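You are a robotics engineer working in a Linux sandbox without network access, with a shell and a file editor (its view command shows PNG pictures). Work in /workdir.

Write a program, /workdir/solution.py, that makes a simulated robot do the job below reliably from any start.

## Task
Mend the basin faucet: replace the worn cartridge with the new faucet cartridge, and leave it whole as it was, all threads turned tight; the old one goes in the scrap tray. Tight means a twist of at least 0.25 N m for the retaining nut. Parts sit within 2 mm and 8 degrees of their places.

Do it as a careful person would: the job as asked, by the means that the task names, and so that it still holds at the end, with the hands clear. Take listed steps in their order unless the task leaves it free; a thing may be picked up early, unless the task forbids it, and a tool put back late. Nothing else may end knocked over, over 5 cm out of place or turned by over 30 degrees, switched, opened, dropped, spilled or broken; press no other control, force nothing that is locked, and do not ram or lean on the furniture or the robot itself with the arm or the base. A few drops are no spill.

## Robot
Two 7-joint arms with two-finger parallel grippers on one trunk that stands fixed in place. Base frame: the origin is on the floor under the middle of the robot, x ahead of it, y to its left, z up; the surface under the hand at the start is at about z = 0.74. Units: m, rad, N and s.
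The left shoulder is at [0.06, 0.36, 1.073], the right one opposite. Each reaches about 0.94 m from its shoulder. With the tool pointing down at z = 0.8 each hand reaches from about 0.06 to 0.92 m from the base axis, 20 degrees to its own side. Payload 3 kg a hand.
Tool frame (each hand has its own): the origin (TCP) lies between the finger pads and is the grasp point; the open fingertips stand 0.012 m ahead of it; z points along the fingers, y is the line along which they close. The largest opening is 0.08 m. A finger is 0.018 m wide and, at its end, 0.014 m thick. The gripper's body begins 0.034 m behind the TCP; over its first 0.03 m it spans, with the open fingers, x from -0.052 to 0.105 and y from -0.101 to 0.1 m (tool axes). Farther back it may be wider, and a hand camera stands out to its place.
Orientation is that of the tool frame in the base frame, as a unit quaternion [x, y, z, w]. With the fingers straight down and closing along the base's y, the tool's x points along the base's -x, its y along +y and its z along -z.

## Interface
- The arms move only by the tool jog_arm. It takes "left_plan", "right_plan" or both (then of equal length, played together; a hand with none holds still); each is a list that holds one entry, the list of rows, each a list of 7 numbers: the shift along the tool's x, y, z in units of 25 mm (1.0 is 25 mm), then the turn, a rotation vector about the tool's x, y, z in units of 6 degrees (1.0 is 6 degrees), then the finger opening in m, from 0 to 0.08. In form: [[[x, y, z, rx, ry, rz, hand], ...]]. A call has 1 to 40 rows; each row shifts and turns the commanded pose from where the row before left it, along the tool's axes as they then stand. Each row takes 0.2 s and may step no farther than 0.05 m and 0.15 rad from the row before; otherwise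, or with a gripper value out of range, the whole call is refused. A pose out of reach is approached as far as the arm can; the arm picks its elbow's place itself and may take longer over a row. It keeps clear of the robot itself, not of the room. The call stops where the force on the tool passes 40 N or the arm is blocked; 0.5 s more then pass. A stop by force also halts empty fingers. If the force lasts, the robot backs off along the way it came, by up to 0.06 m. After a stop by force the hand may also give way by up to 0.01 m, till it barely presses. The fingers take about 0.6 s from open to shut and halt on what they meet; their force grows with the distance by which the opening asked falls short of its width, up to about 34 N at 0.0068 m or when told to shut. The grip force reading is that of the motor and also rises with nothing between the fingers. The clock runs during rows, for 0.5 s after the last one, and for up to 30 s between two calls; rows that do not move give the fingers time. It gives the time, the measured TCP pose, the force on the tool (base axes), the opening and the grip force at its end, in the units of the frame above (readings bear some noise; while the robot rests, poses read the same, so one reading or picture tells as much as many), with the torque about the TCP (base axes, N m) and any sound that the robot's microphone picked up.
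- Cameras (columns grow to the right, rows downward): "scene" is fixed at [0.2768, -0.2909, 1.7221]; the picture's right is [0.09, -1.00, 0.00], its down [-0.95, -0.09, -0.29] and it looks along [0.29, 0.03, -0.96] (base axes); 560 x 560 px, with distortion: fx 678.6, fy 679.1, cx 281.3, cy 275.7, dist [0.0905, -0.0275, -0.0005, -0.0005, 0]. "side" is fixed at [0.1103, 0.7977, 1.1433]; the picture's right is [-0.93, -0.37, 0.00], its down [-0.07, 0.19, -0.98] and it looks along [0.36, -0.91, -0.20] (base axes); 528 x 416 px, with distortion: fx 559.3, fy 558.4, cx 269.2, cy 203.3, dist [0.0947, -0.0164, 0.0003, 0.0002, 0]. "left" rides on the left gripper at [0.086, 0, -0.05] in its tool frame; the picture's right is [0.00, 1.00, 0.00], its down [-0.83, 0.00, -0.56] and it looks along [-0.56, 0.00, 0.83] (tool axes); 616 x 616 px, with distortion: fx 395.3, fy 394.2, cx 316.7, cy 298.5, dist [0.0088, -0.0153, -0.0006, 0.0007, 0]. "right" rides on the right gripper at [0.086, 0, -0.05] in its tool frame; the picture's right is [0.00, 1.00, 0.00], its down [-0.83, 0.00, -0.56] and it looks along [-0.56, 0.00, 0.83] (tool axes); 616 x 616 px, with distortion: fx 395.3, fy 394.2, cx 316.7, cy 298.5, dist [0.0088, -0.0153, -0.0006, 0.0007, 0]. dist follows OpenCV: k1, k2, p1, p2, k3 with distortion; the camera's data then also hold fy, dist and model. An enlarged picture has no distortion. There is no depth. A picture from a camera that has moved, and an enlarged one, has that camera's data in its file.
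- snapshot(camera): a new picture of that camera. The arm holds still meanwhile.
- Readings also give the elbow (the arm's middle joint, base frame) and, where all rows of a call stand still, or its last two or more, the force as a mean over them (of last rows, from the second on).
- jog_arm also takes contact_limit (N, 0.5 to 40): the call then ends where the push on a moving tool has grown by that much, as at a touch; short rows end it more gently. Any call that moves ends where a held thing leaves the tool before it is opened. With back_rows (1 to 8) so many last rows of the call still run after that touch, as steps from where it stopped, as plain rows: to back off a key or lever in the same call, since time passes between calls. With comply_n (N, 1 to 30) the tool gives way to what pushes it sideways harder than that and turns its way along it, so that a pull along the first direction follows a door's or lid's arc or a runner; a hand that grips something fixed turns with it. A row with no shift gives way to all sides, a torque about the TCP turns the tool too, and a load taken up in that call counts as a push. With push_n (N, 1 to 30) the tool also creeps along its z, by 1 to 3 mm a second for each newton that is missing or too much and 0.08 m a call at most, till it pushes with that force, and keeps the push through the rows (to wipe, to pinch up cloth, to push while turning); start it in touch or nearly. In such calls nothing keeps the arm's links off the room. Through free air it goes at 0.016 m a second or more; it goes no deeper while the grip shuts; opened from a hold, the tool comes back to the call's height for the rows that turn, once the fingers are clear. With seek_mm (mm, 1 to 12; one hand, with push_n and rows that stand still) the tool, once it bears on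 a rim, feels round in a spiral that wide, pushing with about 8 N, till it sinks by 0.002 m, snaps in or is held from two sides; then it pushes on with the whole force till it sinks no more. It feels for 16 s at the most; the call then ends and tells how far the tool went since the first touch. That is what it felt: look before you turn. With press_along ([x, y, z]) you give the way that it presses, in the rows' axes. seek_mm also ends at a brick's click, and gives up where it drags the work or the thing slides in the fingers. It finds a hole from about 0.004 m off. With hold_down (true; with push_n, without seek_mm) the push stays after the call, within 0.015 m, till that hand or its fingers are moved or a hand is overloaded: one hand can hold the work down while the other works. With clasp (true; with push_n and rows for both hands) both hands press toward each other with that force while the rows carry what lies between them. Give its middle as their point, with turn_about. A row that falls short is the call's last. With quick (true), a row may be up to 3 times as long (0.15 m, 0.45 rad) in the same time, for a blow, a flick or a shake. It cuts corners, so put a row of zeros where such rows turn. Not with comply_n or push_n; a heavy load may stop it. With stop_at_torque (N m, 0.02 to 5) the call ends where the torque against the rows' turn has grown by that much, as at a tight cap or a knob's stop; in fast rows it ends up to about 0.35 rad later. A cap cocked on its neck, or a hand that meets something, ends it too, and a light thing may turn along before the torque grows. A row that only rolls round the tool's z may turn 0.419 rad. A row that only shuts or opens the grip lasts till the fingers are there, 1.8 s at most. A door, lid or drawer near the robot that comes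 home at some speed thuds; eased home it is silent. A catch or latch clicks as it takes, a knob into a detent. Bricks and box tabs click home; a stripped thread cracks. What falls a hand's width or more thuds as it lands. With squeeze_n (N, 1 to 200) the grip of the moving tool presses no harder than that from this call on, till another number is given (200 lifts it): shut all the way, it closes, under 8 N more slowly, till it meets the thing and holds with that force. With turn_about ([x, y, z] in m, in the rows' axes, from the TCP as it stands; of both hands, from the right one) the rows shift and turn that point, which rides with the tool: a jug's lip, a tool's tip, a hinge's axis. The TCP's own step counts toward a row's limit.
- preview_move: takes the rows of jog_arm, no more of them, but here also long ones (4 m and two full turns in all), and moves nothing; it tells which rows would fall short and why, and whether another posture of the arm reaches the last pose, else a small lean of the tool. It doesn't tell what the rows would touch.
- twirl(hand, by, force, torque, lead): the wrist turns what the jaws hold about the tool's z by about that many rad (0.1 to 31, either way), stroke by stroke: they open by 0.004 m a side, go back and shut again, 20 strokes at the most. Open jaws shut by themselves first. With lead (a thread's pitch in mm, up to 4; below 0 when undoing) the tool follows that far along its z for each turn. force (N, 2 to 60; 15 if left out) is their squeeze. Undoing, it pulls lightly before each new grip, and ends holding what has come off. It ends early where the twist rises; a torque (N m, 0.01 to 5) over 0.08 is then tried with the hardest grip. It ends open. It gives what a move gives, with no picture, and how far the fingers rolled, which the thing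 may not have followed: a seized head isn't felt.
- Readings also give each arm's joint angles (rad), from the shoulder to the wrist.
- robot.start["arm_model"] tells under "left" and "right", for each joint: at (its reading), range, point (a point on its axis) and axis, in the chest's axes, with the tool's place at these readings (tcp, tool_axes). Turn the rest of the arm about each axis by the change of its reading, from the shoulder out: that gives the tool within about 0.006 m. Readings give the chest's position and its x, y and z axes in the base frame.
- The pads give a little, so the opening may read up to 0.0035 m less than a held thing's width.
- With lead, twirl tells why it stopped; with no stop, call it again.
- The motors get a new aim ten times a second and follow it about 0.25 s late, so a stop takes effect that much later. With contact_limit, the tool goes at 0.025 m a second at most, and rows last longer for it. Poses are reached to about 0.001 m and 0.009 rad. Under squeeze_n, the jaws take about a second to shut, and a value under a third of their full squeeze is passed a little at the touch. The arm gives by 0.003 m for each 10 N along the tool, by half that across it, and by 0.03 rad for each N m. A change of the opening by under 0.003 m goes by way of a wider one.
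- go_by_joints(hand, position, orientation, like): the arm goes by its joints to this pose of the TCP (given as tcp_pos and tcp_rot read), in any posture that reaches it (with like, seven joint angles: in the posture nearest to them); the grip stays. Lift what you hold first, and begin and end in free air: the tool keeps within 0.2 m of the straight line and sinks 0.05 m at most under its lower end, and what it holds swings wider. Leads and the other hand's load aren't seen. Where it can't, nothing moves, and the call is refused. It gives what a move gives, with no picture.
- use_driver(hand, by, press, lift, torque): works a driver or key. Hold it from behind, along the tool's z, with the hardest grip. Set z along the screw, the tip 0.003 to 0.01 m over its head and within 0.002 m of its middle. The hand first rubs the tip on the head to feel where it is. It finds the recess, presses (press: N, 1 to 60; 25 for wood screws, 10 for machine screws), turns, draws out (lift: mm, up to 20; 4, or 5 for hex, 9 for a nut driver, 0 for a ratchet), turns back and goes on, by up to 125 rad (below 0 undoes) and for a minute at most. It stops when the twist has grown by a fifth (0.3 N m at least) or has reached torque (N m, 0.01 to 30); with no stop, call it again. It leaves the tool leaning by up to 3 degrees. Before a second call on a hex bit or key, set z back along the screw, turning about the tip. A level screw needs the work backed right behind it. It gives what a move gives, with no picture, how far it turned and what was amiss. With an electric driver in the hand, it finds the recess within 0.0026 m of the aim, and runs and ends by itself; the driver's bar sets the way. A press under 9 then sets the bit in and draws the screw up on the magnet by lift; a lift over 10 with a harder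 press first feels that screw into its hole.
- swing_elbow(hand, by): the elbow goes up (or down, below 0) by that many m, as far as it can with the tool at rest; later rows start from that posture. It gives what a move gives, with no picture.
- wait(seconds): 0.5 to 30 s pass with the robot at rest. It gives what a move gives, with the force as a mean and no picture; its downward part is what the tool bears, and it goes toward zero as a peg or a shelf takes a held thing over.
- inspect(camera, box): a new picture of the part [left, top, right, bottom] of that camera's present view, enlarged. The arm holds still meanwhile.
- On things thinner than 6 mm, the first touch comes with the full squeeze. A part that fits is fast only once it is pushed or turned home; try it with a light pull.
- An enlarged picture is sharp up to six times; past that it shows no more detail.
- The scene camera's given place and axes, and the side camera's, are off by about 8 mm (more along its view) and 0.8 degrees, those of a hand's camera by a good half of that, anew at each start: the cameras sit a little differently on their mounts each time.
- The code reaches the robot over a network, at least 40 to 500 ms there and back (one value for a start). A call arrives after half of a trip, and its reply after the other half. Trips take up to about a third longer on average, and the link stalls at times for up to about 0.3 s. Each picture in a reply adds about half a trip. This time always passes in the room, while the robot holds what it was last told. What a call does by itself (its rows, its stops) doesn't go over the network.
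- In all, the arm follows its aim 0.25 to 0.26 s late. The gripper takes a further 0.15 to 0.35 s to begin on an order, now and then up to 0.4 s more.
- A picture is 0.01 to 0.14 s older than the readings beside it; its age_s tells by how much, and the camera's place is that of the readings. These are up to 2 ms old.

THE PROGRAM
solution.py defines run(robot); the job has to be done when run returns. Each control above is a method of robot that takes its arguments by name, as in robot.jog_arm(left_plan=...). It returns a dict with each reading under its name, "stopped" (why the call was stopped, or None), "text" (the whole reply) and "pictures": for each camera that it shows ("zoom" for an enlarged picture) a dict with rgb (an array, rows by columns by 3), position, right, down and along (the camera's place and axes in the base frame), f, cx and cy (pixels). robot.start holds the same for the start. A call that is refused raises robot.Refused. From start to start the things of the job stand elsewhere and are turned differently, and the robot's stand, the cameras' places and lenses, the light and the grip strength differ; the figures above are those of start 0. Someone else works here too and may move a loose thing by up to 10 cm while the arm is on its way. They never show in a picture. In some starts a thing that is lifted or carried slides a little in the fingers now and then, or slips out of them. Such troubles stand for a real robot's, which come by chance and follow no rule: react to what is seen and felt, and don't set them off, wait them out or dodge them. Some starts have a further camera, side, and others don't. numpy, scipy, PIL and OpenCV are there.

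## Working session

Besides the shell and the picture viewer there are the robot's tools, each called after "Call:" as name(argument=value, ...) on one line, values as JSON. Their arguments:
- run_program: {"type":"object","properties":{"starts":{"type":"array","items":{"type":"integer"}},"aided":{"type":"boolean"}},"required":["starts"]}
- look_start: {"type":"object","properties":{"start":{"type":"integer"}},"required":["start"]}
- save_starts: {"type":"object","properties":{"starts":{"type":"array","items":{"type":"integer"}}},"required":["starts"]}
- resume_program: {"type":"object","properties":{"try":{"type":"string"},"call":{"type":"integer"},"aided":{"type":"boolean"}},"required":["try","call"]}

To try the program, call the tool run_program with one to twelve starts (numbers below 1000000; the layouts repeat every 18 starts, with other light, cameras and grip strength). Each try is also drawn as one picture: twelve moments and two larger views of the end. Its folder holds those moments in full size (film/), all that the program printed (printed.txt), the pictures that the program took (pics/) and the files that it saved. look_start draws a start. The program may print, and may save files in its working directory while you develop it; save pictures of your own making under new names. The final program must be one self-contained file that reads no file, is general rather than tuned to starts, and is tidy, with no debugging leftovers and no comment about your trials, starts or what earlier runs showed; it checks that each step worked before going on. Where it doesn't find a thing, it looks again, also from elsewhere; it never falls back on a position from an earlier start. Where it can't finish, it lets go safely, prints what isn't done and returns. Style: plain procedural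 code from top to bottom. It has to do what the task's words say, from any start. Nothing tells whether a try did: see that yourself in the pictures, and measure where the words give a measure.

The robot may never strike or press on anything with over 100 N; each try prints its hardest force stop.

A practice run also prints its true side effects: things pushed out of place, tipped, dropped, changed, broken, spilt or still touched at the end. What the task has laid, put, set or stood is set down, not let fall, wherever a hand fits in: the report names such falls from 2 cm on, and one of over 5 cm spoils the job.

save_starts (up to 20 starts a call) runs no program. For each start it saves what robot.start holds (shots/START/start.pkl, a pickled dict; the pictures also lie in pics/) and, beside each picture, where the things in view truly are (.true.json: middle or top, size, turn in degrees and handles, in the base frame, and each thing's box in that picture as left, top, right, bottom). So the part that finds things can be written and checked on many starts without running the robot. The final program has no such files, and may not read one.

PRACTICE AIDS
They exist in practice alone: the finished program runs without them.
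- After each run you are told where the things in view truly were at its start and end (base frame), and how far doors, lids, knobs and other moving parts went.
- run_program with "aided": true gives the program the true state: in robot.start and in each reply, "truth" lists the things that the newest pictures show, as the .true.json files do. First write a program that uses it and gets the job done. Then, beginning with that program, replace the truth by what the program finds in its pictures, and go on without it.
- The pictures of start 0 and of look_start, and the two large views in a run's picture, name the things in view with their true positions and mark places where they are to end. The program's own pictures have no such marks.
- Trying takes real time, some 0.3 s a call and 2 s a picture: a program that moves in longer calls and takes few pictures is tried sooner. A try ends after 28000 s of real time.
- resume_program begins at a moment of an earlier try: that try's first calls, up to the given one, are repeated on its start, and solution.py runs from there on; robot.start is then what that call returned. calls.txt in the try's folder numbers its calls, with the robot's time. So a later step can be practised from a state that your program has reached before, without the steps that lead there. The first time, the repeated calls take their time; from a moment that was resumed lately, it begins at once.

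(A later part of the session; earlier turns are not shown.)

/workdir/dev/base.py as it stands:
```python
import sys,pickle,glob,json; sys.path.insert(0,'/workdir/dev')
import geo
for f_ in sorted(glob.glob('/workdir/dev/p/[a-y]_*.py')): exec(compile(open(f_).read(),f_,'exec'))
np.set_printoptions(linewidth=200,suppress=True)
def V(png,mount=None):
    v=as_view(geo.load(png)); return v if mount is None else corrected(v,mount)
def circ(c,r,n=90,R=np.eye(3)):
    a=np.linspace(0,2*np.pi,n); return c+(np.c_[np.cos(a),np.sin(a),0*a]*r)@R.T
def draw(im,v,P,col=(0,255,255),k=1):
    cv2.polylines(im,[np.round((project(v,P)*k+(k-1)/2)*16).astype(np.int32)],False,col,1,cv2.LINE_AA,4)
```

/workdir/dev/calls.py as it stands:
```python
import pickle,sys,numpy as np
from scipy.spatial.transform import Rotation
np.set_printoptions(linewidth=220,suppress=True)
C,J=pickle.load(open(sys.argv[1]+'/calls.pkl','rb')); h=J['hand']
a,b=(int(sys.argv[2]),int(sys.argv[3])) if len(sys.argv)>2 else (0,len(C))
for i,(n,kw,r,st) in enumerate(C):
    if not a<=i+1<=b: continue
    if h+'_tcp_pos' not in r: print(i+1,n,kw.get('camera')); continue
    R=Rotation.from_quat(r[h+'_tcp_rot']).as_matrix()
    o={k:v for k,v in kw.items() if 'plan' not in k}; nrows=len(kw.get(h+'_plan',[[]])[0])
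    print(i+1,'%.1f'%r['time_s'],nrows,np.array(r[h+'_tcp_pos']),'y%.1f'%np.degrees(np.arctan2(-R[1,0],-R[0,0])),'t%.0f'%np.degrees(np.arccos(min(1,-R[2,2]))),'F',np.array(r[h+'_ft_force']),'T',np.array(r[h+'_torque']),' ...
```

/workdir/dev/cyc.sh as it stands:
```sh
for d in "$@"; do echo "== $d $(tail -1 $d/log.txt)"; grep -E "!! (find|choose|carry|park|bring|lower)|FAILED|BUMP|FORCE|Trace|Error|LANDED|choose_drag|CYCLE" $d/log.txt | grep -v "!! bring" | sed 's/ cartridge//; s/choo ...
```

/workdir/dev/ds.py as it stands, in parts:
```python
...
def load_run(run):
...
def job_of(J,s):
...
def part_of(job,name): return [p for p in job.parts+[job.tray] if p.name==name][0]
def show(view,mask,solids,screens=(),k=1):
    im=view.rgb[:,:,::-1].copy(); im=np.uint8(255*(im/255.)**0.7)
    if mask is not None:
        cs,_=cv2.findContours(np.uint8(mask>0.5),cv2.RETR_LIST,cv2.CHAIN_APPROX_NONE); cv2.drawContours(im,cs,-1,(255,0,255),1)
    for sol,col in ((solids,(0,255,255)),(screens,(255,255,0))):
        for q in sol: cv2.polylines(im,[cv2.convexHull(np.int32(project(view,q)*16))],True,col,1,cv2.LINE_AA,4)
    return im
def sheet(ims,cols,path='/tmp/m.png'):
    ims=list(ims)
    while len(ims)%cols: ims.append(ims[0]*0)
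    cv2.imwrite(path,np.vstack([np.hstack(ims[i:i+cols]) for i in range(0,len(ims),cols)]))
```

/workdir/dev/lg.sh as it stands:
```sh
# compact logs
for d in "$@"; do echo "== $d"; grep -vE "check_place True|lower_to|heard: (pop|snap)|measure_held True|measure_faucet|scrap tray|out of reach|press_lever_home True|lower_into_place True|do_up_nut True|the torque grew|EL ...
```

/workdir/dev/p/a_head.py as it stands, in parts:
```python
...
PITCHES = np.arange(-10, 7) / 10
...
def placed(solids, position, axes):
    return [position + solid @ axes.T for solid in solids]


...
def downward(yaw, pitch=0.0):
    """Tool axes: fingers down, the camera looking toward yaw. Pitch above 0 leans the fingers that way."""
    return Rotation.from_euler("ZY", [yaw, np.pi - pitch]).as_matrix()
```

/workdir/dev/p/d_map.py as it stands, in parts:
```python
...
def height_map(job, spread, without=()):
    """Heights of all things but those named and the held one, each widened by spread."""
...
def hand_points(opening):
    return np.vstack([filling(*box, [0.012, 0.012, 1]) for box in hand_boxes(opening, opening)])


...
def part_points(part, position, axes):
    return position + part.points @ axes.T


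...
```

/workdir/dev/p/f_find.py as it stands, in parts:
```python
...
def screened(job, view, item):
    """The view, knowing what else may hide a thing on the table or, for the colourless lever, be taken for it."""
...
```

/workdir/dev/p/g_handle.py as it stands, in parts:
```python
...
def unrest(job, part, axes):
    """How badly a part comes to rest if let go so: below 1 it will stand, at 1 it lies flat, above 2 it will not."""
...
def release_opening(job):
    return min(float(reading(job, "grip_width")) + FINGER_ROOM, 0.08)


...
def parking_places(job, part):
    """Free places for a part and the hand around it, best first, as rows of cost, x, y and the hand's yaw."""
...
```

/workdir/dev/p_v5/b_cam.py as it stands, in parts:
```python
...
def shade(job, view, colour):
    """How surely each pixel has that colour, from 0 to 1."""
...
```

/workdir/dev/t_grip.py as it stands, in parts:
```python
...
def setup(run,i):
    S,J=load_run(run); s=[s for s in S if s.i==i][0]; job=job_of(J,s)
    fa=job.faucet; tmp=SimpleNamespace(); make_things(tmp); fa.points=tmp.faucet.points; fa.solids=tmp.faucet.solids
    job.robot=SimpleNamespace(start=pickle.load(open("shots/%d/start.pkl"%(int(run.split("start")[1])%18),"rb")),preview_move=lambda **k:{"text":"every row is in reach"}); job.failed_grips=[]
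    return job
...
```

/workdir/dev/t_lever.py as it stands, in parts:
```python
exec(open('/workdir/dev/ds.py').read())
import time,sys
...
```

Call:
run_program(starts=[217,218,219,220], aided=true)

```text
start 217: the program ran to its end; ended at 585 s after 304 calls; force stops 0; side effects: tap nut on the floor; picture: runs/041_start217/film.png
truly, at the start (base frame, m): faucet cartridge middle [0.685, 0.191, 0.773], turned 175.0 degrees; retaining nut middle [0.75, 0.297, 0.839], turned -45.0 degrees; faucet lever middle [0.728, 0.275, 0.88], turned -45.0 degrees; worn cartridge middle [0.748, 0.296, 0.843], turned -45.0 degrees; scrap tray top [0.64, 0.456, 0.744], turned -42.0 degrees; number zero tile middle [0.43, 0.454, 0.789], turned -45.0 degrees; number three tile middle [0.401, 0.483, 0.789], turned -45.0 degrees; number nine tile middle [0.372, 0.512, 0.789], turned -45.0 degrees; scrap tray middle [0.64, 0.456, 0.757], turned -42.0 degrees; tile holder middle [0.343, 0.541, 0.754], turned -45.0 degrees; oak number board middle [0.431, 0.629, 0.757], turned -45.0 degrees; measuring jug middle [0.773, -0.32, 1.02], turned -135.0 degrees
truly, at the end (base frame, m): faucet cartridge middle [0.654, 0.267, 0.773], turned -87.0 degrees; retaining nut middle [0.324, -0.055, 0.012], turned -141.0 degrees; faucet lever middle [0.592, 0.319, 0.756], turned -136.0 degrees; worn cartridge middle [0.749, 0.295, 0.843], turned -45.0 degrees; scrap tray top [0.635, 0.481, 0.744], turned -43.0 degrees; number zero tile middle [0.43, 0.454, 0.789], turned -45.0 degrees; number three tile middle [0.401, 0.483, 0.789], turned -45.0 degrees; number nine tile middle [0.372, 0.512, 0.789], turned -45.0 degrees

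start 218: the program ran to its end; ended at 1297 s after 536 calls; force stops 0; side effects: tap nut was dropped, not set down; tap cartridge was dropped, not set down; picture: runs/041_start218/film.png
truly, at the start (base frame, m): faucet cartridge middle [0.463, -0.182, 0.773], turned -138.0 degrees; retaining nut middle [0.64, -0.32, 0.839], turned -90.0 degrees; faucet lever middle [0.609, -0.32, 0.88], turned -90.0 degrees; worn cartridge middle [0.638, -0.32, 0.843], turned -90.0 degrees; scrap tray top [0.675, -0.13, 0.744], turned -87.0 degrees; number zero tile middle [0.525, 0.017, 0.789], turned -90.0 degrees; number three tile middle [0.525, 0.058, 0.789], turned -90.0 degrees; number nine tile middle [0.525, 0.099, 0.789], turned -90.0 degrees; number one tile middle [0.525, 0.14, 0.789], turned -90.0 degrees; number six tile middle [0.525, 0.181, 0.789], turned -90.0 degrees; measuring jug middle [0.22, -0.773, 1.02], turned 180.0 degrees; tile holder middle [0.525, 0.14, 0.754], turned -90.0 degrees; number zero tile middle [0.525, 0.222, 0.789], turned -90.0 degrees; scrap tray middle [0.675, -0.13, 0.757], turned -87.0 degrees; oak number board middle [0.65, 0.14, 0.757], turned -90.0 degrees; number eight tile middle [0.525, 0.263, 0.789], turned -90.0 degrees
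truly, at the end (base frame, m): faucet cartridge middle [0.568, -0.255, 0.773], turned 1.0 degrees; retaining nut middle [0.5, -0.108, 0.752], turned -121.0 degrees; faucet lever middle [0.488, -0.439, 0.752], turned 11.0 degrees; worn cartridge middle [0.639, -0.32, 0.843], turned -91.0 degrees; scrap tray top [0.675, -0.13, 0.744], turned -87.0 degrees; number one tile middle [0.525, 0.14, 0.789], turned -90.0 degrees; number nine tile middle [0.525, 0.099, 0.789], turned -90.0 degrees; number six tile middle [0.525, 0.181, 0.789], turned -90.0 degrees; number three tile middle [0.525, 0.058, 0.789], turned -90.0 degrees; number zero tile middle [0.525, 0.222, 0.789], turned -90.0 degrees; number zero tile middle [0.525, 0.017, 0.789], turned -90.0 degrees; number eight tile middle [0.525, 0.263, 0.789], turned -90.0 degrees

start 219: the program ran to its end; ended at 1234 s after 489 calls; force stops 0; side effects: none; picture: runs/041_start219/film.png
truly, at the start (base frame, m): faucet cartridge middle [0.535, -0.375, 0.773], turned -171.0 degrees; retaining nut middle [0.64, -0.32, 0.839], turned -90.0 degrees; faucet lever middle [0.609, -0.32, 0.88], turned -90.0 degrees; worn cartridge middle [0.638, -0.32, 0.843], turned -90.0 degrees; scrap tray top [0.643, -0.144, 0.744], turned 81.0 degrees; number zero tile middle [0.525, 0.017, 0.789], turned -90.0 degrees; number three tile middle [0.525, 0.058, 0.789], turned -90.0 degrees; number nine tile middle [0.525, 0.099, 0.789], turned -90.0 degrees; number one tile middle [0.525, 0.14, 0.789], turned -90.0 degrees; number six tile middle [0.525, 0.181, 0.789], turned -90.0 degrees; tile holder middle [0.525, 0.14, 0.754], turned -90.0 degrees; number zero tile middle [0.525, 0.222, 0.789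], turned -90.0 degrees; scrap tray middle [0.643, -0.144, 0.757], turned 81.0 degrees; measuring jug middle [0.22, -0.773, 1.02], turned 180.0 degrees; oak number board middle [0.65, 0.14, 0.757], turned -90.0 degrees
truly, at the end (base frame, m): faucet cartridge middle [0.443, -0.426, 0.773], turned 99.0 degrees; retaining nut middle [0.539, -0.166, 0.752], turned -101.0 degrees; faucet lever middle [0.567, -0.258, 0.752], turned -48.0 degrees; worn cartridge middle [0.639, -0.32, 0.843], turned -89.0 degrees; scrap tray top [0.646, -0.143, 0.744], turned 82.0 degrees; measuring jug middle [0.22, -0.773, 1.02], turned 180.0 degrees; number one tile middle [0.525, 0.14, 0.789], turned -90.0 degrees; number nine tile middle [0.525, 0.099, 0.789], turned -90.0 degrees; number six tile middle [0.525, 0.181, 0.789], turned -90.0 degrees; number three tile middle [0.525, 0.058, 0.789], turned -90.0 degrees; number zero tile middle [0.525, 0.222, 0.789], turned -90.0 degrees; tape dispenser middle [0.25, -0.773, 1.408], turned -180.0 degrees; number zero tile middle [0.525, 0.017, 0.789], turned -90.0 degrees; number eight tile middle [0.525, 0.263, 0.789], turned -90.0 degrees

start 220: the program ran to its end; ended at 1606 s after 601 calls; force stops 0; side effects: none; picture: runs/041_start220/film.png
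truly, at the start (base frame, m): faucet cartridge middle [0.463, -0.22, 0.773], turned 121.0 degrees; retaining nut middle [0.64, -0.32, 0.839], turned -90.0 degrees; faucet lever middle [0.609, -0.32, 0.88], turned -90.0 degrees; worn cartridge middle [0.638, -0.32, 0.843], turned -90.0 degrees; scrap tray top [0.591, -0.144, 0.744], turned -75.0 degrees; number zero tile middle [0.525, 0.017, 0.789], turned -90.0 degrees; number three tile middle [0.525, 0.058, 0.789], turned -90.0 degrees; number nine tile middle [0.525, 0.099, 0.789], turned -90.0 degrees; number one tile middle [0.525, 0.14, 0.789], turned -90.0 degrees; number six tile middle [0.525, 0.181, 0.789], turned -90.0 degrees; oak number board middle [0.65, 0.14, 0.757], turned -90.0 degrees; tile holder middle [0.525, 0.14, 0.754], turned -90.0 degrees; number zero tile middle [0.525, 0.222, 0.789], turned -90.0 degrees; measuring jug middle [0.22, -0.773, 1.02], turned 180.0 degrees; scrap tray middle [0.591, -0.144, 0.757], turned -75.0 degrees; number eight tile middle [0.525, 0.263, 0.789], turned -90.0 degrees
truly, at the end (base frame, m):
```

```bash
cd /workdir && sh dev/cyc.sh runs/041_*
```

```text
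== runs/041_start217  584.5 #304 END
#41 LANDED [49. -158. 0.] yaw -7 tilt 0
#46 measure_lever FAILED
#61 CYCLE OK lever 28 s
#104 LANDED [161. -34. 15.] yaw -40 tilt 90
#119 !! find GiveUp('the nut was not found')
#119 CYCLE LOST nut the nut was not found
#137 LANDED [192. -68. -17.] yaw -108 tilt 90
#165 CYCLE OK new 64 s
#215 LANDED [79. -52. 0.] yaw -92 tilt 0
#276 CYCLE OK lever 101 s
#292 LANDED [88. -46. 0.] yaw -42 tilt 0
#302 CYCLE OK new 10 s
== runs/041_start218 1297.1 #536 END
#40 LANDED [198. 28. -3.] yaw 141 tilt 175
#45 measure_lever FAILED
#110 !! find GiveUp('the lever was not found')
#110 CYCLE LOST lever the lever was not found
#152 LANDED [116. -69. 0.] yaw 167 tilt 0
#168 CYCLE OK nut 19 s
#185 LANDED [57. 231. -17.] yaw -97 tilt 90
#224 CYCLE OK new 101 s
#240 LANDED [71. 50. 15.] yaw 0 tilt 90
#253 drag at [0.059 0.05 0.066] yaw -3 pitch 0 way [0.042 0.043 0. ]
#257 take_loose FAILED
#270 take_loose FAILED
#282 take_loose FAILED
#293 take_loose FAILED
#300 drag at [0.079 0.082 0.066] yaw -3 pitch 0 way [0.03 0. 0. ]
#304 take_loose FAILED
#317 take_loose FAILED
#329 take_loose FAILED
#340 take_loose FAILED
#347 drag at [0.092 0.08 0.066] yaw -3 pitch 0 way [0.028 0.012 0. ]
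#351 take_loose FAILED
#364 take_loose FAILED
#373 take_loose FAILED
#399 CYCLE OK nut 366 s
#416 LANDED [139. -96. -14.] yaw -44 tilt 90
#506 take_loose FAILED
#533 CYCLE OK new 248 s
== runs/041_start219 1233.5 #489 END
#43 LANDED [106. -61. 1.] yaw 89 tilt 94
#63 drag at [0.074 -0.04 0.05 ] yaw 101 pitch -20 way [0.063 -0.064 0. ]
#67 take_loose FAILED
#178 CYCLE OK lever 394 s
#222 LANDED [158. -100. -0.] yaw 104 tilt 0
#236 CYCLE OK nut 20 s
#273 LANDED [109. -60. -0.] yaw -135 tilt 0
#283 CYCLE OK new 14 s
#317 LANDED [51. -86. -4.] yaw 33 tilt 175
#322 measure_lever FAILED
#339 take_loose FAILED
#343 !! drag GiveUp("the fingers can't get at the lever")
#343 CYCLE LOST lever the fingers can't get at the lever
#360 LANDED [79. 142. -0.] yaw 103 tilt 180
#400 glide BUMP : the force on the tool changed by as much as was asked; the commanded pose now 
#406 set_down FAILED
#417 CYCLE OK nut 125 s
#450 LANDED [147. 158. -16.] yaw 99 tilt 90
#486 CYCLE OK new 84 s
== runs/041_start220 1605.4 #601 END
#40 LANDED [24. -180. 8.] yaw -87 tilt 5
#45 measure_lever FAILED
#59 !! drag GiveUp("the fingers can't get at the lever")
#59 CYCLE LOST lever the fingers can't get at the lever
#102 LANDED [197. 49. 0.] yaw -11 tilt 180
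#468 CYCLE LOST nut the nut could not be brought to its place
#521 CYCLE OK new 82 s
#548 drag at [0.095 0.065 0.047] yaw 69 pitch 0 way [-0. 0.06 0. ]
#552 take_loose FAILED
#599 CYCLE OK new 211 s
```

```bash
cd /workdir && cat > dev/seg.sh <<'E'
# seg.sh run from to
awk -v a=$2 -v b=$3 '{n=substr($2,2)+0; if(n>=a&&n<=b) print}' runs/$1/log.txt | grep -vE "would fall short|ELBOW|heard: (thud|pop|snap)|Slipped" | sed 's/ cartridge//; s/choose_//; s/  */ /g; s/\[ /[/g; s/^ *[0-9.]* //; s/ truetilt / T/' | cut -c1-${4:-120}
E
sh dev/seg.sh 041_start218 240 400 | head -40; echo; sh dev/seg.sh 041_start220 100 190
```

```text
#240 LANDED [71. 50. 15.] yaw 0 tilt 90
#246 find_on_faucet False nut at [-0.7 0.1 88.8] y0 t0 ERR [72. 49.8 73.5] y-0.3 T90
#252 find nut at [82.6 50. 27. ] y0 t90 ERR [-11.6 0.3 11.7] y-0.1 T90
#252 grip NONE
#253 drag at [0.059 0.05 0.066] yaw -3 pitch 0 way [0.042 0.043 0. ]
#257 take_loose FAILED
#263 find nut at [117.1 82.8 27. ] y2 t90 ERR [-12.2 0.7 12.7] y-0.3 T90
#264 grip yaw 92 pitch 0 way 0 cost 2.02
#266 check_place True nut at [116.3 83.8 27. ] y2 t90 ERR [-11.4 -0.4 12.7] y-0.3 T90
#270 take_loose FAILED
#274 find nut at [111.8 82.5 27. ] y2 t90 ERR [-12. -0.1 12.7] y0.3 T90
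#276 grip yaw -89 pitch -11 way 0 cost 2.06
#278 check_place True nut at [111.6 83.2 27. ] y2 t90 ERR [-11.7 -0.8 12.7] y0.3 T90
#282 take_loose FAILED
#286 find nut at [106.5 82.2 27. ] y2 t90 ERR [-11.6 0.2 12.7] y-0.3 T90
#287 grip yaw 92 pitch 0 way 0 cost 2.42
#289 check_place True nut at [106. 83.3 27. ] y2 t90 ERR [-11.1 -0.9 12.7] y-0.3 T90
#293 take_loose FAILED
#297 find nut at [102.1 82.3 27. ] y2 t90 ERR [-12.3 0.1 12.7] y-0.7 T90
#299 grip yaw -89 pitch -11 way 0 cost 2.46
#300 drag at [0.079 0.082 0.066] yaw -3 pitch 0 way [0.03 0. 0. ]
#304 take_loose FAILED
#310 find nut at [129.1 82.8 27. ] y2 t90 ERR [-12.3 -0.4 12.7] y-0.3 T90
#311 grip yaw 92 pitch 0 way 0 cost 2.02
#313 check_place True nut at [128.7 83.3 27. ] y2 t90 ERR [-11.8 -0.8 12.7] y-0.3 T90
#317 take_loose FAILED
#321 find nut at [124.1 82.4 27. ] y2 t90 ERR [-12.3 0.1 12.7] y-0.5 T90
#323 grip yaw -89 pitch -11 way 0 cost 2.07
#325 check_place True nut at [124.2 83.4 27. ] y2 t90 ERR [-12.3 -0.9 12.7] y-0.5 T90
#329 take_loose FAILED
#333 find nut at [119.9 82.1 27. ] y5 t90 ERR [-12. -0.6 12.7] y-0.5 T90
#334 grip yaw 94 pitch 0 way 0 cost 2.42
#336 check_place True nut at [119.7 83. 27. ] y5 t90 ERR [-11.8 -1.5 12.7] y-0.5 T90
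#340 take_loose FAILED
#344 find nut at [115.1 81.5 27. ] y5 t90 ERR [-12.2 -0.1 12.7] y0.3 T90
#346 grip yaw -86 pitch -11 way 0 cost 2.47
#347 drag at [0.092 0.08 0.066] yaw -3 pitch 0 way [0.028 0.012 0. ]
#351 take_loose FAILED
#357 find nut at [140.4 92.3 27. ] y4 t90 ERR [-11.5 0.2 12.7] y0.2 T90
#358 grip yaw 94 pitch 0 way 0 cost 2.02

#100 measure_held True nut at [53.5 48.6 106.2] y-8 t0 ERR [0.2 0.8 -1. ] y-19.6 T0 inhand [-1.1 0.5 19.1]
#101 DROP nut from [54. 49. 106.]
#102 LANDED [197. 49. 0.] yaw -11 tilt 180
#113 find nut at [196.1 49.4 24. ] y-99 t180 ERR [0.7 -0.4 23.8] y-87.8 T180
#114 grip yaw 11 pitch 34 way 0 cost 2.39
#117 check_place True nut at [195.1 48. 24. ] y-99 t180 ERR [1.7 1. 23.8] y-87.8 T180
#121 check_place True nut at [196.1 47.7 24. ] y-99 t180 ERR [0.7 0.3 23.8] y-87.8 T180
#123 set_down [0.15 0.08 0.018] yaw 17 pitch 34
#125 measure_held True nut at [151.1 81.1 41.3] y-93 t179 ERR [1.5 -0.3 23.1] y-88.1 T180 inhand [-2.4 -0.6 -6. ]
#133 find nut at [151.6 81.7 24. ] y-158 t180
#135 grip yaw -8 pitch 34 way 0 cost 2.39
#138 check_place True nut at [151.2 81.1 24. ] y-158 t180
#142 check_place True nut at [151.3 80.8 24. ] y-158 t180 ERR [1.3 0. 23.8] y-153.8 T180
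#144 set_down [0.175 0.057 0.018] yaw 37 pitch 34
#146 measure_held True nut at [175.6 57.1 41.6] y-113 t180 ERR [0.1 0.8 23.4] y-153.5 T180 inhand [-2.2 0.5 -5.8]
#153 find nut at [174.4 57.6 24. ] y-161 t180 ERR [1.4 -0.7 23.8] y158.8 T180
#154 grip yaw 9 pitch 34 way 0 cost 2.39
#156 check_place True nut at [174.6 56.5 24. ] y-161 t180 ERR [1.2 0.4 23.8] y158.8 T180
#160 check_place True nut at [175.4 56. 24. ] y-161 t180 ERR [0.3 -0.1 23.8] y158.8 T180
#162 set_down [0.176 0.073 0.018] yaw -103 pitch 34
#165 measure_held True nut at [176. 73.4 82.6] y87 t180 ERR [0.6 -0.5 23.4] y158.8 T180 inhand [-3. 0.3 -5.6]
#172 find nut at [175.8 74.3 24. ] y-99 t180 ERR [0.9 -0.4 23.8] y-27.3 T180
#173 grip yaw 1 pitch 34 way 0 cost 2.39
#176 check_place True nut at [175.6 73.5 24. ] y-99 t180 ERR [1. 0.4 23.8] y-27.3 T180
#180 check_place True nut at [176.6 73.1 24. ] y-99 t180 ERR [0. 0.8 23.8] y-27.3 T180
#182 set_down [0.136 0.081 0.019] yaw 17 pitch 34
#184 measure_held True nut at [135.9 80.9 41.9] y-83 t179 ERR [0.8 0.8 22.7] y-27.3 T180 inhand [-3.7 0.3 -4.2]
```

```bash
cd /workdir && cat > dev/pics.py <<'E'
"""pics.py run a b name [cols] [size]: hand pictures between two calls, with mask and the pose noted after each"""
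exec(open('/workdir/dev/ds.py').read())
run,a,b,name=sys.argv[1],int(sys.argv[2]),int(sys.argv[3]),sys.argv[4]
cols=int(sys.argv[5]) if len(sys.argv)>5 else 4; size=int(sys.argv[6]) if len(sys.argv)>6 else 390
S,J=load_run('runs/'+run); S=[s for s in S if s.cam==J['hand']]; ims=[]
for k,s in enumerate(S):
    if not a<=s.i<=b: continue
    job=job_of(J,s); it=part_of(job,name); v=screened(job,s.view,it)
    pos,ax=S[min(k+1,len(S)-1)].state['things'][name]
    im=show(s.view,shade(job,s.view,it.colour)*(v.hidden==0),placed(it.solids,pos,ax))
    im=cv2.resize(im,(size,size),interpolation=cv2.INTER_AREA); cv2.putText(im,str(s.i),(5,20),0,0.6,(255,255,255),2); ims.append(im)
print(len(ims)); sheet(ims[:12],cols)
E
python dev/pics.py 041_start218 44 75 lever
```

```text
11
```

View /tmp/m.png

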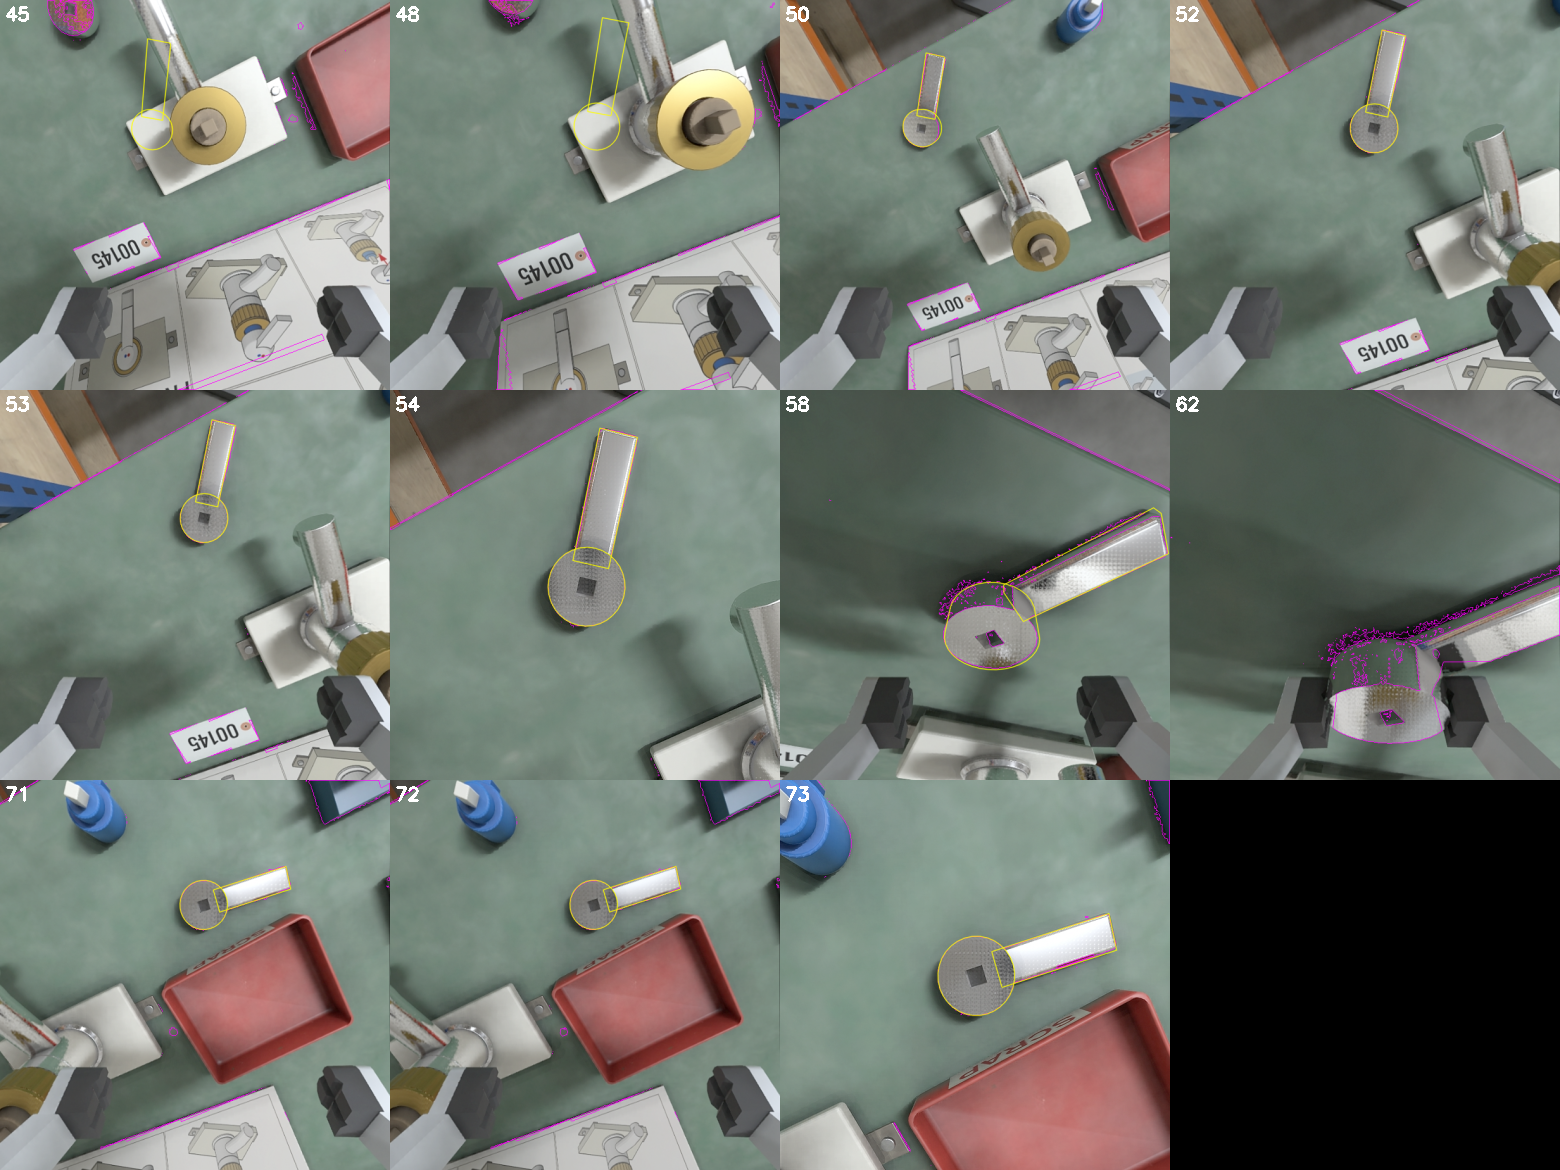

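```bash
cd /workdir && python dev/calls.py runs/041_start218 265 271 | cut -c1-170; python dev/calls.py runs/041_start218 279 282 | cut -c1-170;sh dev/seg.sh 041_start218 54 112; sh dev/seg.sh 041_start218 370 400;  cat dev/t_grip.py; sed -n 123,126p runs/041_start220/log.txt | cut -c1-200
```

```text
265 702.3 19 [ 0.5353 -0.4017  0.8011] y91.5 t0 F [1.3 0.  0.6] T [-0.01  0.02  0.04] w 0.0459 E [ 0.25 -0.35  1.34]  
266 snapshot right
267 703.6 1 [ 0.5356 -0.4027  0.8012] y91.5 t0 F [ 0.3 -0.2  0.1] T [0.01 0.   0.01] w 0.0459 E [ 0.25 -0.35  1.34]  
268 706.1 9 [ 0.5353 -0.4037  0.7659] y91.5 t0 F [-0.8  0.1 -0.8] T [ 0.    0.   -0.01] w 0.0459 E [ 0.27 -0.35  1.32] {'contact_limit': 5} 
269 707.3 1 [ 0.5354 -0.4037  0.7659] y91.5 t0 F [-1.3  0.1  0.8] T [0.01 0.02 0.03] w 0.0162 E [ 0.27 -0.35  1.32]  
270 708.8 1 [ 0.5354 -0.4037  0.7659] y91.5 t0 F [ 0.7 -0.7 -0.1] T [ 0.01 -0.02 -0.01] w 0.046 E [ 0.27 -0.35  1.32]  
271 713.5 20 [ 0.5967 -0.3867  0.9233] y14.5 t20 F [ 0.5  0.  -0.1] T [-0.01 -0.01  0.01] w 0.0804 E [ 0.24 -0.33  1.34]  
279 726.0 1 [ 0.5401 -0.4024  0.8021] y-88.5 t11 F [ 0.3 -0.6  0.3] T [ 0.    0.01 -0.02] w 0.0462 E [ 0.25 -0.33  1.34]  
280 728.5 9 [ 0.5398 -0.403   0.7665] y-88.5 t11 F [-0.6  0.3  0.2] T [ 0.03  0.01 -0.03] w 0.0462 E [ 0.28 -0.33  1.31] {'contact_limit': 5} 
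281 729.8 1 [ 0.5398 -0.4028  0.7666] y-88.5 t11 F [-0.6  0.2 -0.4] T [ 0.01 -0.01  0.03] w 0.0161 E [ 0.28 -0.33  1.31]  
282 731.0 1 [ 0.5398 -0.4028  0.7666] y-88.5 t11 F [ 0.  -0.3 -0.2] T [ 0.02  0.02 -0.02] w 0.0461 E [ 0.28 -0.33  1.31]  
#54 find lever at [149. 67. 25.7] y-38 t176 ERR [49.1 -39. 29.1] y-179.5 T175
#56 grip yaw 22 pitch 0 way 0 cost 3.42
#58 check_place True lever at [149. 67. 25.7] y-38 t176 ERR [49.1 -39. 29.1] y-179.5 T175
#62 check_place True lever at [148.9 67.1 25.7] y-38 t176 ERR [50.1 -39.1 29.1] y-179.5 T175
#64 set_down [0.073 -0.183 0.03 ] yaw -36 pitch 6
#66 measure_held False lever at [72.8 -183.7 49.6] y-96 t175 inhand [0.5 -0.3 -1.1]
#73 find lever at [73. -183.8 25.7] y-98 t176 ERR [-8.2 -61.7 29.1] y179.3 T175
#75 grip yaw -9 pitch 34 way 0 cost 2.48
#78 check_place True lever at [73. -183.8 25.7] y-98 t176 ERR [-8.2 -61.7 29.1] y179.3 T175
#83 check_place True lever at [73. -183.6 25.7] y-98 t176 ERR [-8.2 -61.9 29.1] y179.3 T175
#85 set_down [0.085 0.138 0.022] yaw -6 pitch -52
#88 measure_held False lever at [86.5 137.3 117.3] y-96 t94 inhand [1.6 -0.4 1.5]
#110 !! find GiveUp('the lever was not found')
#110 !! bring GiveUp('the lever was not found')
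#110 CYCLE LOST lever the lever was not found
#370 grip yaw 5 pitch 34 way 0 cost 2.12
#373 check_place True nut at [109.7 90.7 27. ] y-174 t90 ERR [12.1 0.7 12.7] y179.3 T90
#373 take_loose FAILED
#377 find nut at [110.4 90.4 27. ] y-174 t90 ERR [11.4 1. 12.7] y179.4 T90
#378 grip yaw 5 pitch 34 way 0 cost 1.15
#380 check_place True nut at [109.6 91. 27. ] y-174 t90 ERR [12.2 0.4 12.7] y179.4 T90
#384 check_place False nut at [109.7 90.8 27. ] y-174 t90 ERR [12.2 1.6 12.7] y179.4 T90
#386 set_down [0.137 -0.215 0.018] yaw 44 pitch -40
#390 measure_held False nut at [135.3 -218.5 30.9] y-136 t15 ERR [3. 3. 0.6] y-105.9 T16 inhand [-10. 0. 6.1]
#397 find nut at [141.5 -212.3 0. ] y-132 t0 ERR [-0.2 0.8 -0.3] y-101.7 T0
#399 grip yaw -33 pitch 0 way 0 cost 0.05
#399 bring DONE nut
#399 CYCLE OK nut 366 s
exec(open('/workdir/dev/ds.py').read())
import time
def setup(run,i):
    S,J=load_run(run); s=[s for s in S if s.i==i][0]; job=job_of(J,s)
    fa=job.faucet; tmp=SimpleNamespace(); make_things(tmp); fa.points=tmp.faucet.points; fa.solids=tmp.faucet.solids
    job.robot=SimpleNamespace(start=pickle.load(open("shots/%d/start.pkl"%(int(run.split("start")[1])%18),"rb")),preview_move=lambda **k:{"text":"every row is in reach"}); job.failed_grips=[]
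    return job
def put(job,part,x,y,rot=(0,0,0),yaw=0,level=0):
    a=job.faucet.axes@turned(UP*yaw)@turned(np.array(rot,float))
    low=(part.points@a.T)[:,2].min()
    m=job.faucet.position+job.faucet.axes@[x/1000,y/1000,0]
    p=m-part.middle*a[:,2]; p[2]=job.table+level-low
    part.position,part.axes=p,a
def tell(job,part,tag):
    t=time.time()
    try:
        o=choose_grip(job,part)
        pitch=np.degrees(np.arcsin(o.axes[:,2]@heading(back_yaw(o.axes))))
        s="w %.3f yaw %.0f pitch %.0f way %s open %.3f z %.4f cost %.2f room %.4f"%(o.width,np.degrees(back_yaw(o.axes)),pitch,int(o.way.any()),o.opening-o.width,o.point[2]-job.table,o.cost,grip_room(job,part,o,surroundings(job,part)))
        t1=time.time()-t
        if o.cost>0.9:
            job.held,job.in_hand=part,(o.axes.T@(part.position-o.point),o.axes.T@part.axes)
            job.last=dict(job.last); job.last[job.hand+'_grip_width']=o.width
            places=parking_places(job,part); places = places[np.unique(np.int32(np.geomspace(1, len(places), 60))) - 1]
            p,a=choose_set_down(job,places,job.table); job.held=None
            s+=" | down %s yaw %.0f pitch %.0f -> tilt %.0f"%(((p-job.faucet.position)@job.faucet.axes).round(3),np.degrees(back_yaw(a)),np.degrees(np.arcsin(a[:,2]@heading(back_yaw(a)))),np.degrees(tilt_of(a@job.in_hand[1])))
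    except GiveUp as e: s=str(e); t1=0; job.held=None
    print(tag,s,"%.1fs %.1fs"%(t1,time.time()-t))
if __name__=="__main__":
    job=setup('runs/026_start2',153); print([len(p.points) for p in job.parts+[job.tray,job.faucet]],len(hand_points(0.05)))
    n=job.nut
    for x,y in ():
        put(job,n,x,y); tell(job,n,"nut %d %d"%(x,y))
    put(job,n,160,-60,(np.pi,0,0)); tell(job,n,"nut flipped")
    for yaw in (0,1,2,3): put(job,n,160,-60,(0,-np.pi/2,0),yaw); tell(job,n,"nut lying %d"%yaw)
    put(job,n,152,72)
    L=job.lever; tell(job,L,"lever"); keep=L.position,L.axes
    for tag,rot in zip(("flipped","side","side2"),[Rotation.from_matrix(m).as_rotvec() for m in L.stances]):
        for yaw in (0,2): put(job,L,130,-100,rot,yaw); tell(job,L,"lever %s %d"%(tag,yaw))
    put(job,L,141,12,yaw=0.19); tell(job,L,"lever before spout")
    put(job,L,70,-50,Rotation.from_matrix(L.stances[0]).as_rotvec(),-0.5); tell(job,L,"lever flipped by spout")
    put(job,L,100,0,yaw=0); tell(job,L,"lever under spout")
    put(job,L,100,-50,yaw=1.57); tell(job,L,"lever handle under spout")
    L.position,L.axes=keep
    c=job.new
    put(job,c,160,-60); tell(job,c,"new")
    put(job,c,100,-32); tell(job,c,"new by spout")
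    for yaw in (0,1,2,3): put(job,c,160,-60,(0,-np.pi/2,0),yaw); tell(job,c,"new lying %d"%yaw)
    put(job,c,100,22,(0,-np.pi/2,0),np.pi); tell(job,c,"new along spout")
    put(job,c,85,0,(0,-np.pi/2,0),np.pi); tell(job,c,"new under spout")
    put(job,c,80,0,(0,-np.pi/2,0),1.5); tell(job,c,"new across under spout")
1132.6 #433 check_place True nut at [175.2  71.4  24. ] y-62 t180 ERR [ 1.5  0.5 23.8] y-53.2 truetilt 180
1140.1 #437 check_place True nut at [175.8  71.4  24. ] y-62 t180 ERR [ 0.9  0.5 23.8] y-53.2 truetilt 180
1142.6 #439 choose_set_down [0.151 0.081 0.017] yaw -3 pitch 34
1152.9 #441 measure_held True nut at [151.6  80.2  94. ] y-63 t180 ERR [ 0.1  0.6 23.8] y-53.0 truetilt 180 inhand [-3.1  0.3 -5.9]
```

```bash
cd /workdir && python dev/pics.py 041_start218 88 101 lever 4; cat > /tmp/sd.py <<'E'
exec(open('/workdir/dev/t_grip.py').read().split('if __name__')[0])
job=setup('runs/041_start220',125); part=job.held
print(job.in_hand[0], release_opening(job))
hand, body = hand_points(release_opening(job)), part_points(part, *job.in_hand)
points = np.vstack([hand, body])
for pitch in PITCHES:
    lowest = (points @ downward(0, pitch)[2]).min()
    print(pitch, round((body @ downward(0, pitch)[2]).min() - lowest,4), round(unrest(job, part, downward(0, pitch) @ job.in_hand[1]),2))
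places=parking_places(job,part); print(len(places)); places = places[np.unique(np.int32(np.geomspace(1, len(places), 60))) - 1]
print(np.int32(((np.c_[places[:,1:3],0*places[:,0]]-job.faucet.position)@job.faucet.axes)[:,:2]*1000).tolist())
for t in job.parts+[job.tray]: print(t.name,((t.position-job.faucet.position)@job.faucet.axes).round(3))
E
python /tmp/sd.py; grep -c "fall short" runs/041_start220/log.txt
```

```text
4
[-0.0022154   0.00023708 -0.00599787] 0.0754
-1.0 0.0 1.27
-0.9 0.0 1.66
-0.8 0.0 2.41
-0.7 0.0 2.52
-0.6 0.0 2.61
-0.5 0.0 2.67
-0.4 0.0 2.71
-0.3 0.0 2.73
-0.2 0.0 2.71
-0.1 0.0 2.69
0.0 0.0 2.67
0.1 0.0 2.62
0.2 0.0 2.56
0.3 0.0 2.48
0.4 0.0 2.39
0.5 0.0 2.3
0.6 0.0 2.2
3000
[[79, 88], [87, 88], [79, 96], [87, 88], [79, 96], [79, 88], [95, 88], [87, 96], [95, 88], [87, 96], [95, 96], [103, 88], [111, 80], [111, 88], [103, 88], [103, 96], [119, 80], [95, 96], [71, 104], [135, 80], [79, 104], [119, 88], [135, 88], [71, 104], [151, 80], [151, 80], [135, 88], [103, 104], [127, 88], [135, 96], [167, 72], [159, 56], [151, 88], [71, 112], [175, 72], [103, 112], [175, 56], [184, -23], [175, 72], [183, 72], [167, 104], [119, 120], [143, 120], [55, 136], [159, 128], [159, 128], [47, 144], [63, 152], [7, 144], [79, 168], [95, 176]]
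lever [ 0.025 -0.182  0.005]
nut [0.196 0.048 0.024]
worn cartridge [0.   0.   0.07]
new cartridge [ 0.178 -0.098  0.   ]
scrap tray [ 0.049 -0.175  0.   ]
2
```

View /tmp/m.png

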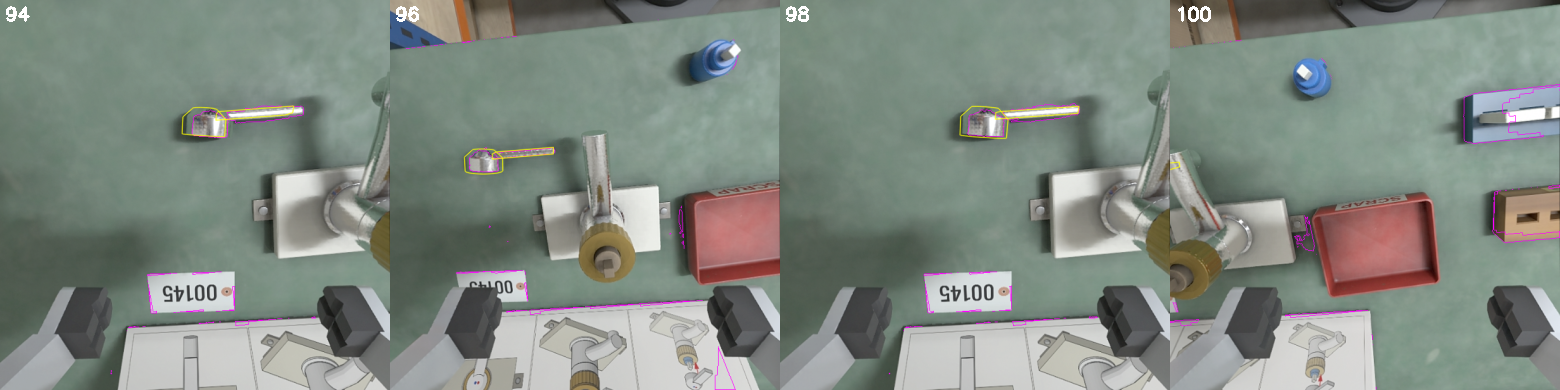

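```bash
cd /workdir && sh dev/seg.sh 041_start220 40 60;  sh dev/seg.sh 041_start219 317 344; cat > /tmp/g2.py <<'E'
exec(open('/workdir/dev/t_grip.py').read().split('if __name__')[0])
ims=[]
for run,a in (('041_start220',59),('041_start219',343)):
    S,J=load_run('runs/'+run); S=[s for s in S if s.cam==J['hand']]
    k=max(i for i,s in enumerate(S) if s.i<=a); job=setup('runs/'+run,S[k+1].i); L=job.lever
    s=[s for s in S[:k+1] if s.kind=='snapshot'][-1 if 'xx' in run else -2]
    ims.append(cv2.resize(show(s.view,None,placed(L.solids,L.position,L.axes),placed(job.tray.solids,job.tray.position,job.tray.axes)),(520,520)))
    h=cv2.applyColorMap(np.uint8(np.clip(height_map(job,0)*1800,0,255)),cv2.COLORMAP_JET); h[job.edge_distance==0]//=2
    ims.append(cv2.resize(h[60:260,60:200],(364,520),interpolation=cv2.INTER_NEAREST))
sheet([np.hstack(ims[:2]),np.hstack(ims[2:])],2)
E
python /tmp/g2.py
```

```text
#40 LANDED [24. -180. 8.] yaw -87 tilt 5
#45 measure_lever FAILED
#45 find_on_faucet False lever at [0. 0. 124.] y0 t0 ERR [23.4 -179.9 115.5] y86.7 T5
#59 find lever at [25. -181.7 5.3] y-87 t5 ERR [-0.8 1.9 -3.2] y-0.6 T5
#59 grip NONE
#59 !! drag GiveUp("the fingers can't get at the lever")
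#59 !! take_loose GiveUp("the fingers can't get at the lever")
#59 !! bring GiveUp("the fingers can't get at the lever")
#59 CYCLE LOST lever the fingers can't get at the lever
#317 LANDED [51. -86. -4.] yaw 33 tilt 175
#322 measure_lever FAILED
#322 find_on_faucet False lever at [0. 0. 124.] y-0 t0 ERR [51.2 -85.4 127.7] y-32.6 T175
#330 find lever at [103.1 -53. 25.7] y-147 t176 ERR [-52.2 -33.1 29.4] y-179.7 T175
#331 grip yaw 123 pitch -40 way 1 cost 4.61
#333 check_place True lever at [103.1 -53. 25.7] y-147 t176 ERR [-52.2 -33.1 29.4] y-179.7 T175
#339 take_loose FAILED
#343 find lever at [97.6 -43.4 25.7] y-140 t176 ERR [-48.4 -39.6 29.4] y-179.9 T175
#343 grip NONE
#343 !! drag GiveUp("the fingers can't get at the lever")
#343 !! take_loose GiveUp("the fingers can't get at the lever")
#343 !! bring GiveUp("the fingers can't get at the lever")
#343 CYCLE LOST lever the fingers can't get at the lever
```

View /tmp/m.png

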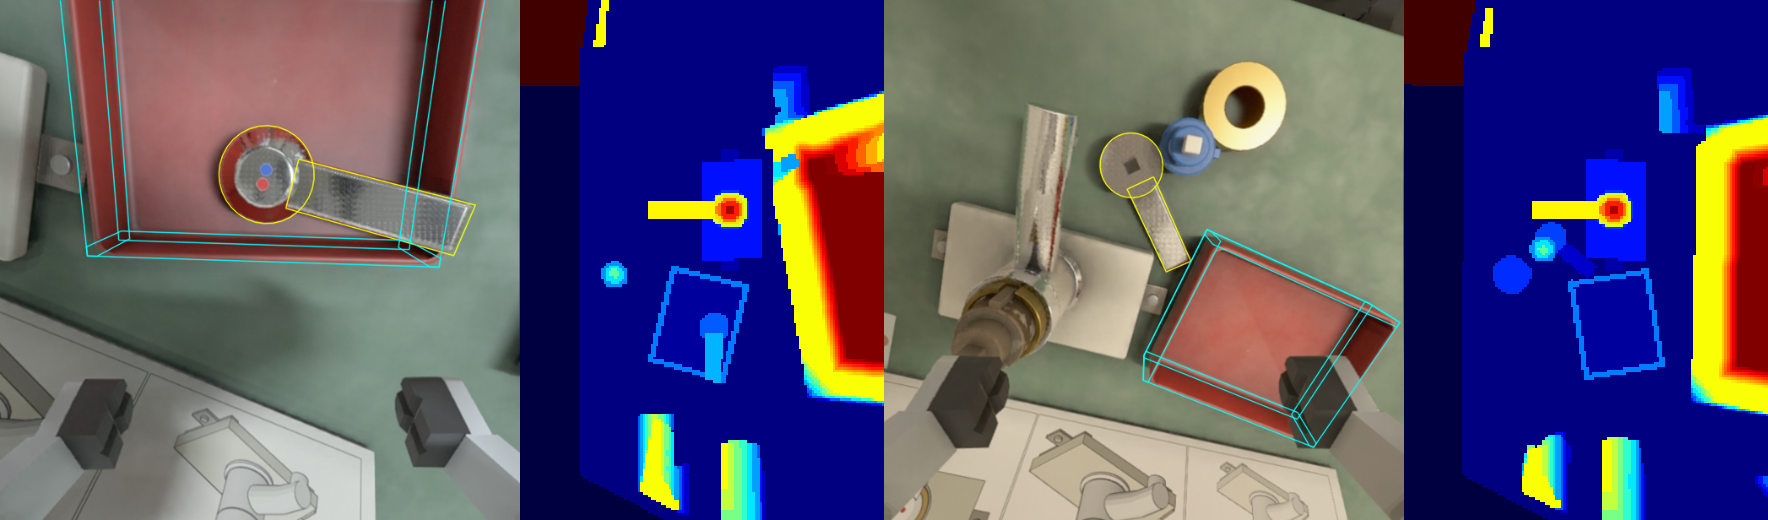

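```bash
cd /workdir && ls runs/041_start218 | head; for s in 217 218 219 220; do echo $s; grep -E "DROP|thud" runs/041_start$s/log.txt | sed 's/  */ /g' | cut -c1-90 | tr '\n' ';'; echo; done; sh dev/seg.sh 041_start218 416 536 | grep -v check_place
```

```text
calls.pkl
calls.txt
film
film.png
log.txt
pics
printed.txt
solution.py
217
 90.4 #40 DROP lever from [ 53. -24. 130.]; 211.7 #103 DROP nut from [ 72. -11. 109.]; 215.0 #106 TEXT ['heard: thud']; 288.8 #136 DROP new cartridge from [ 95. -21. 110.]; 432.8 #214 DROP lever from [ 79. -53. 79.]; 564.2 #291 TEXT ['heard: thud']; 564.2 #291 DROP new cartridge from [ 87. -45. 103.];
218
 87.5 #39 TEXT ['heard: thud']; 87.5 #39 DROP lever from [ 21. 52. 145.]; 435.5 #151 TEXT ['heard: thud']; 435.5 #151 DROP nut from [ 26. -31. 154.]; 496.3 #184 DROP new cartridge from [ 39. 10. 138.]; 634.5 #239 DROP nut from [ 40. 43. 111.];1040.1 #415 DROP new cartridge from [ 29. -19. 154.];
219
 99.1 #42 DROP lever from [101. 38. 114.]; 584.7 #221 DROP nut from [ 66. -30. 108.]; 684.4 #272 TEXT ['heard: thud']; 684.4 #272 DROP new cartridge from [110. -47. 118.]; 773.6 #316 DROP lever from [ 38. 14. 149.]; 948.8 #359 DROP nut from [106. 34. 108.];1137.4 #449 DROP new cartridge from [ 52. 20. 115.];1209.5 #477 TEXT ['heard: thud'];
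220
 102.7 #39 DROP lever from [ 52. -22. 145.]; 271.7 #101 DROP nut from [ 54. 49. 106.];1265.9 #483 DROP new cartridge from [ 62. -46. 92.];1384.8 #536 DROP new cartridge from [46. 57. 57.];
#416 LANDED [139. -96. -14.] yaw -44 tilt 90
#422 find_on_faucet False new at [-0.3 0. 70.3] y0 t0 ERR [138.5 -97.1 84. ] y43.7 T90
#430 find new at [162.9 -122.5 17.5] y-44 t90 ERR [-24.2 26.2 31.2] y-0.3 T90
#431 grip yaw -44 pitch 0 way 0 cost 2.01
#439 set_down [0.074 -0.135 0.017] yaw 34 pitch 0
#441 measure_held True new at [91.7 -121.4 57. ] y34 t90 ERR [-28.1 -18.1 31.7] y-0.2 T90 inhand [22.9 -0.3 0.3]
#450 find new at [83.7 -106.3 17.5] y34 t90 ERR [-27.7 -15.6 33.2] y-179.8 T90
#456 grip yaw 34 pitch 0 way 0 cost 2.01
#464 set_down [0.072 -0.135 0.017] yaw 34 pitch 0
#466 measure_held True new at [92.4 -121.5 57.2] y-146 t90 ERR [-25.4 -16.4 33. ] y0.2 T90 inhand [24.1 0.8 -0.3]
#473 find new at [94.6 -123.6 17.5] y34 t90 ERR [-26.5 -16.2 33.2] y-179.8 T90
#480 grip yaw 34 pitch 0 way 0 cost 2.01
#488 set_down [0.073 -0.135 0.018] yaw 34 pitch 0
#490 measure_held True new at [92.4 -122. 57.5] y-146 t91 ERR [-25.4 -15.9 33.2] y-0.9 T90 inhand [23.3 1.1 0.6]
#497 find new at [95.9 -125.9 17.5] y34 t90 ERR [-27.8 -16. 33.2] y-179.9 T90
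#504 grip yaw 34 pitch 0 way 0 cost 2.01
#506 take_loose FAILED
#512 find new at [175.1 -96.6 17.5] y25 t90 ERR [-29.1 -12.1 34.2] y179.8 T90
#515 grip yaw 25 pitch -52 way 0 cost 1.36
#523 set_down [0.079 -0.072 0.026] yaw -46 pitch 34
#525 measure_held True new at [71.7 -64.1 41.1] y-45 t4 ERR [-0.1 0.8 -0.2] y-138.4 T4 inhand [5.3 -0.2 26.4]
#532 find new at [72.2 -66.8 0. ] y91 t0 ERR [0.4 0.5 -0.3] y-0.6 T0
#533 grip yaw 90 pitch 0 way 0 cost 0.02
#533 bring DONE new
#533 CYCLE OK new 248 s
#536 END
```

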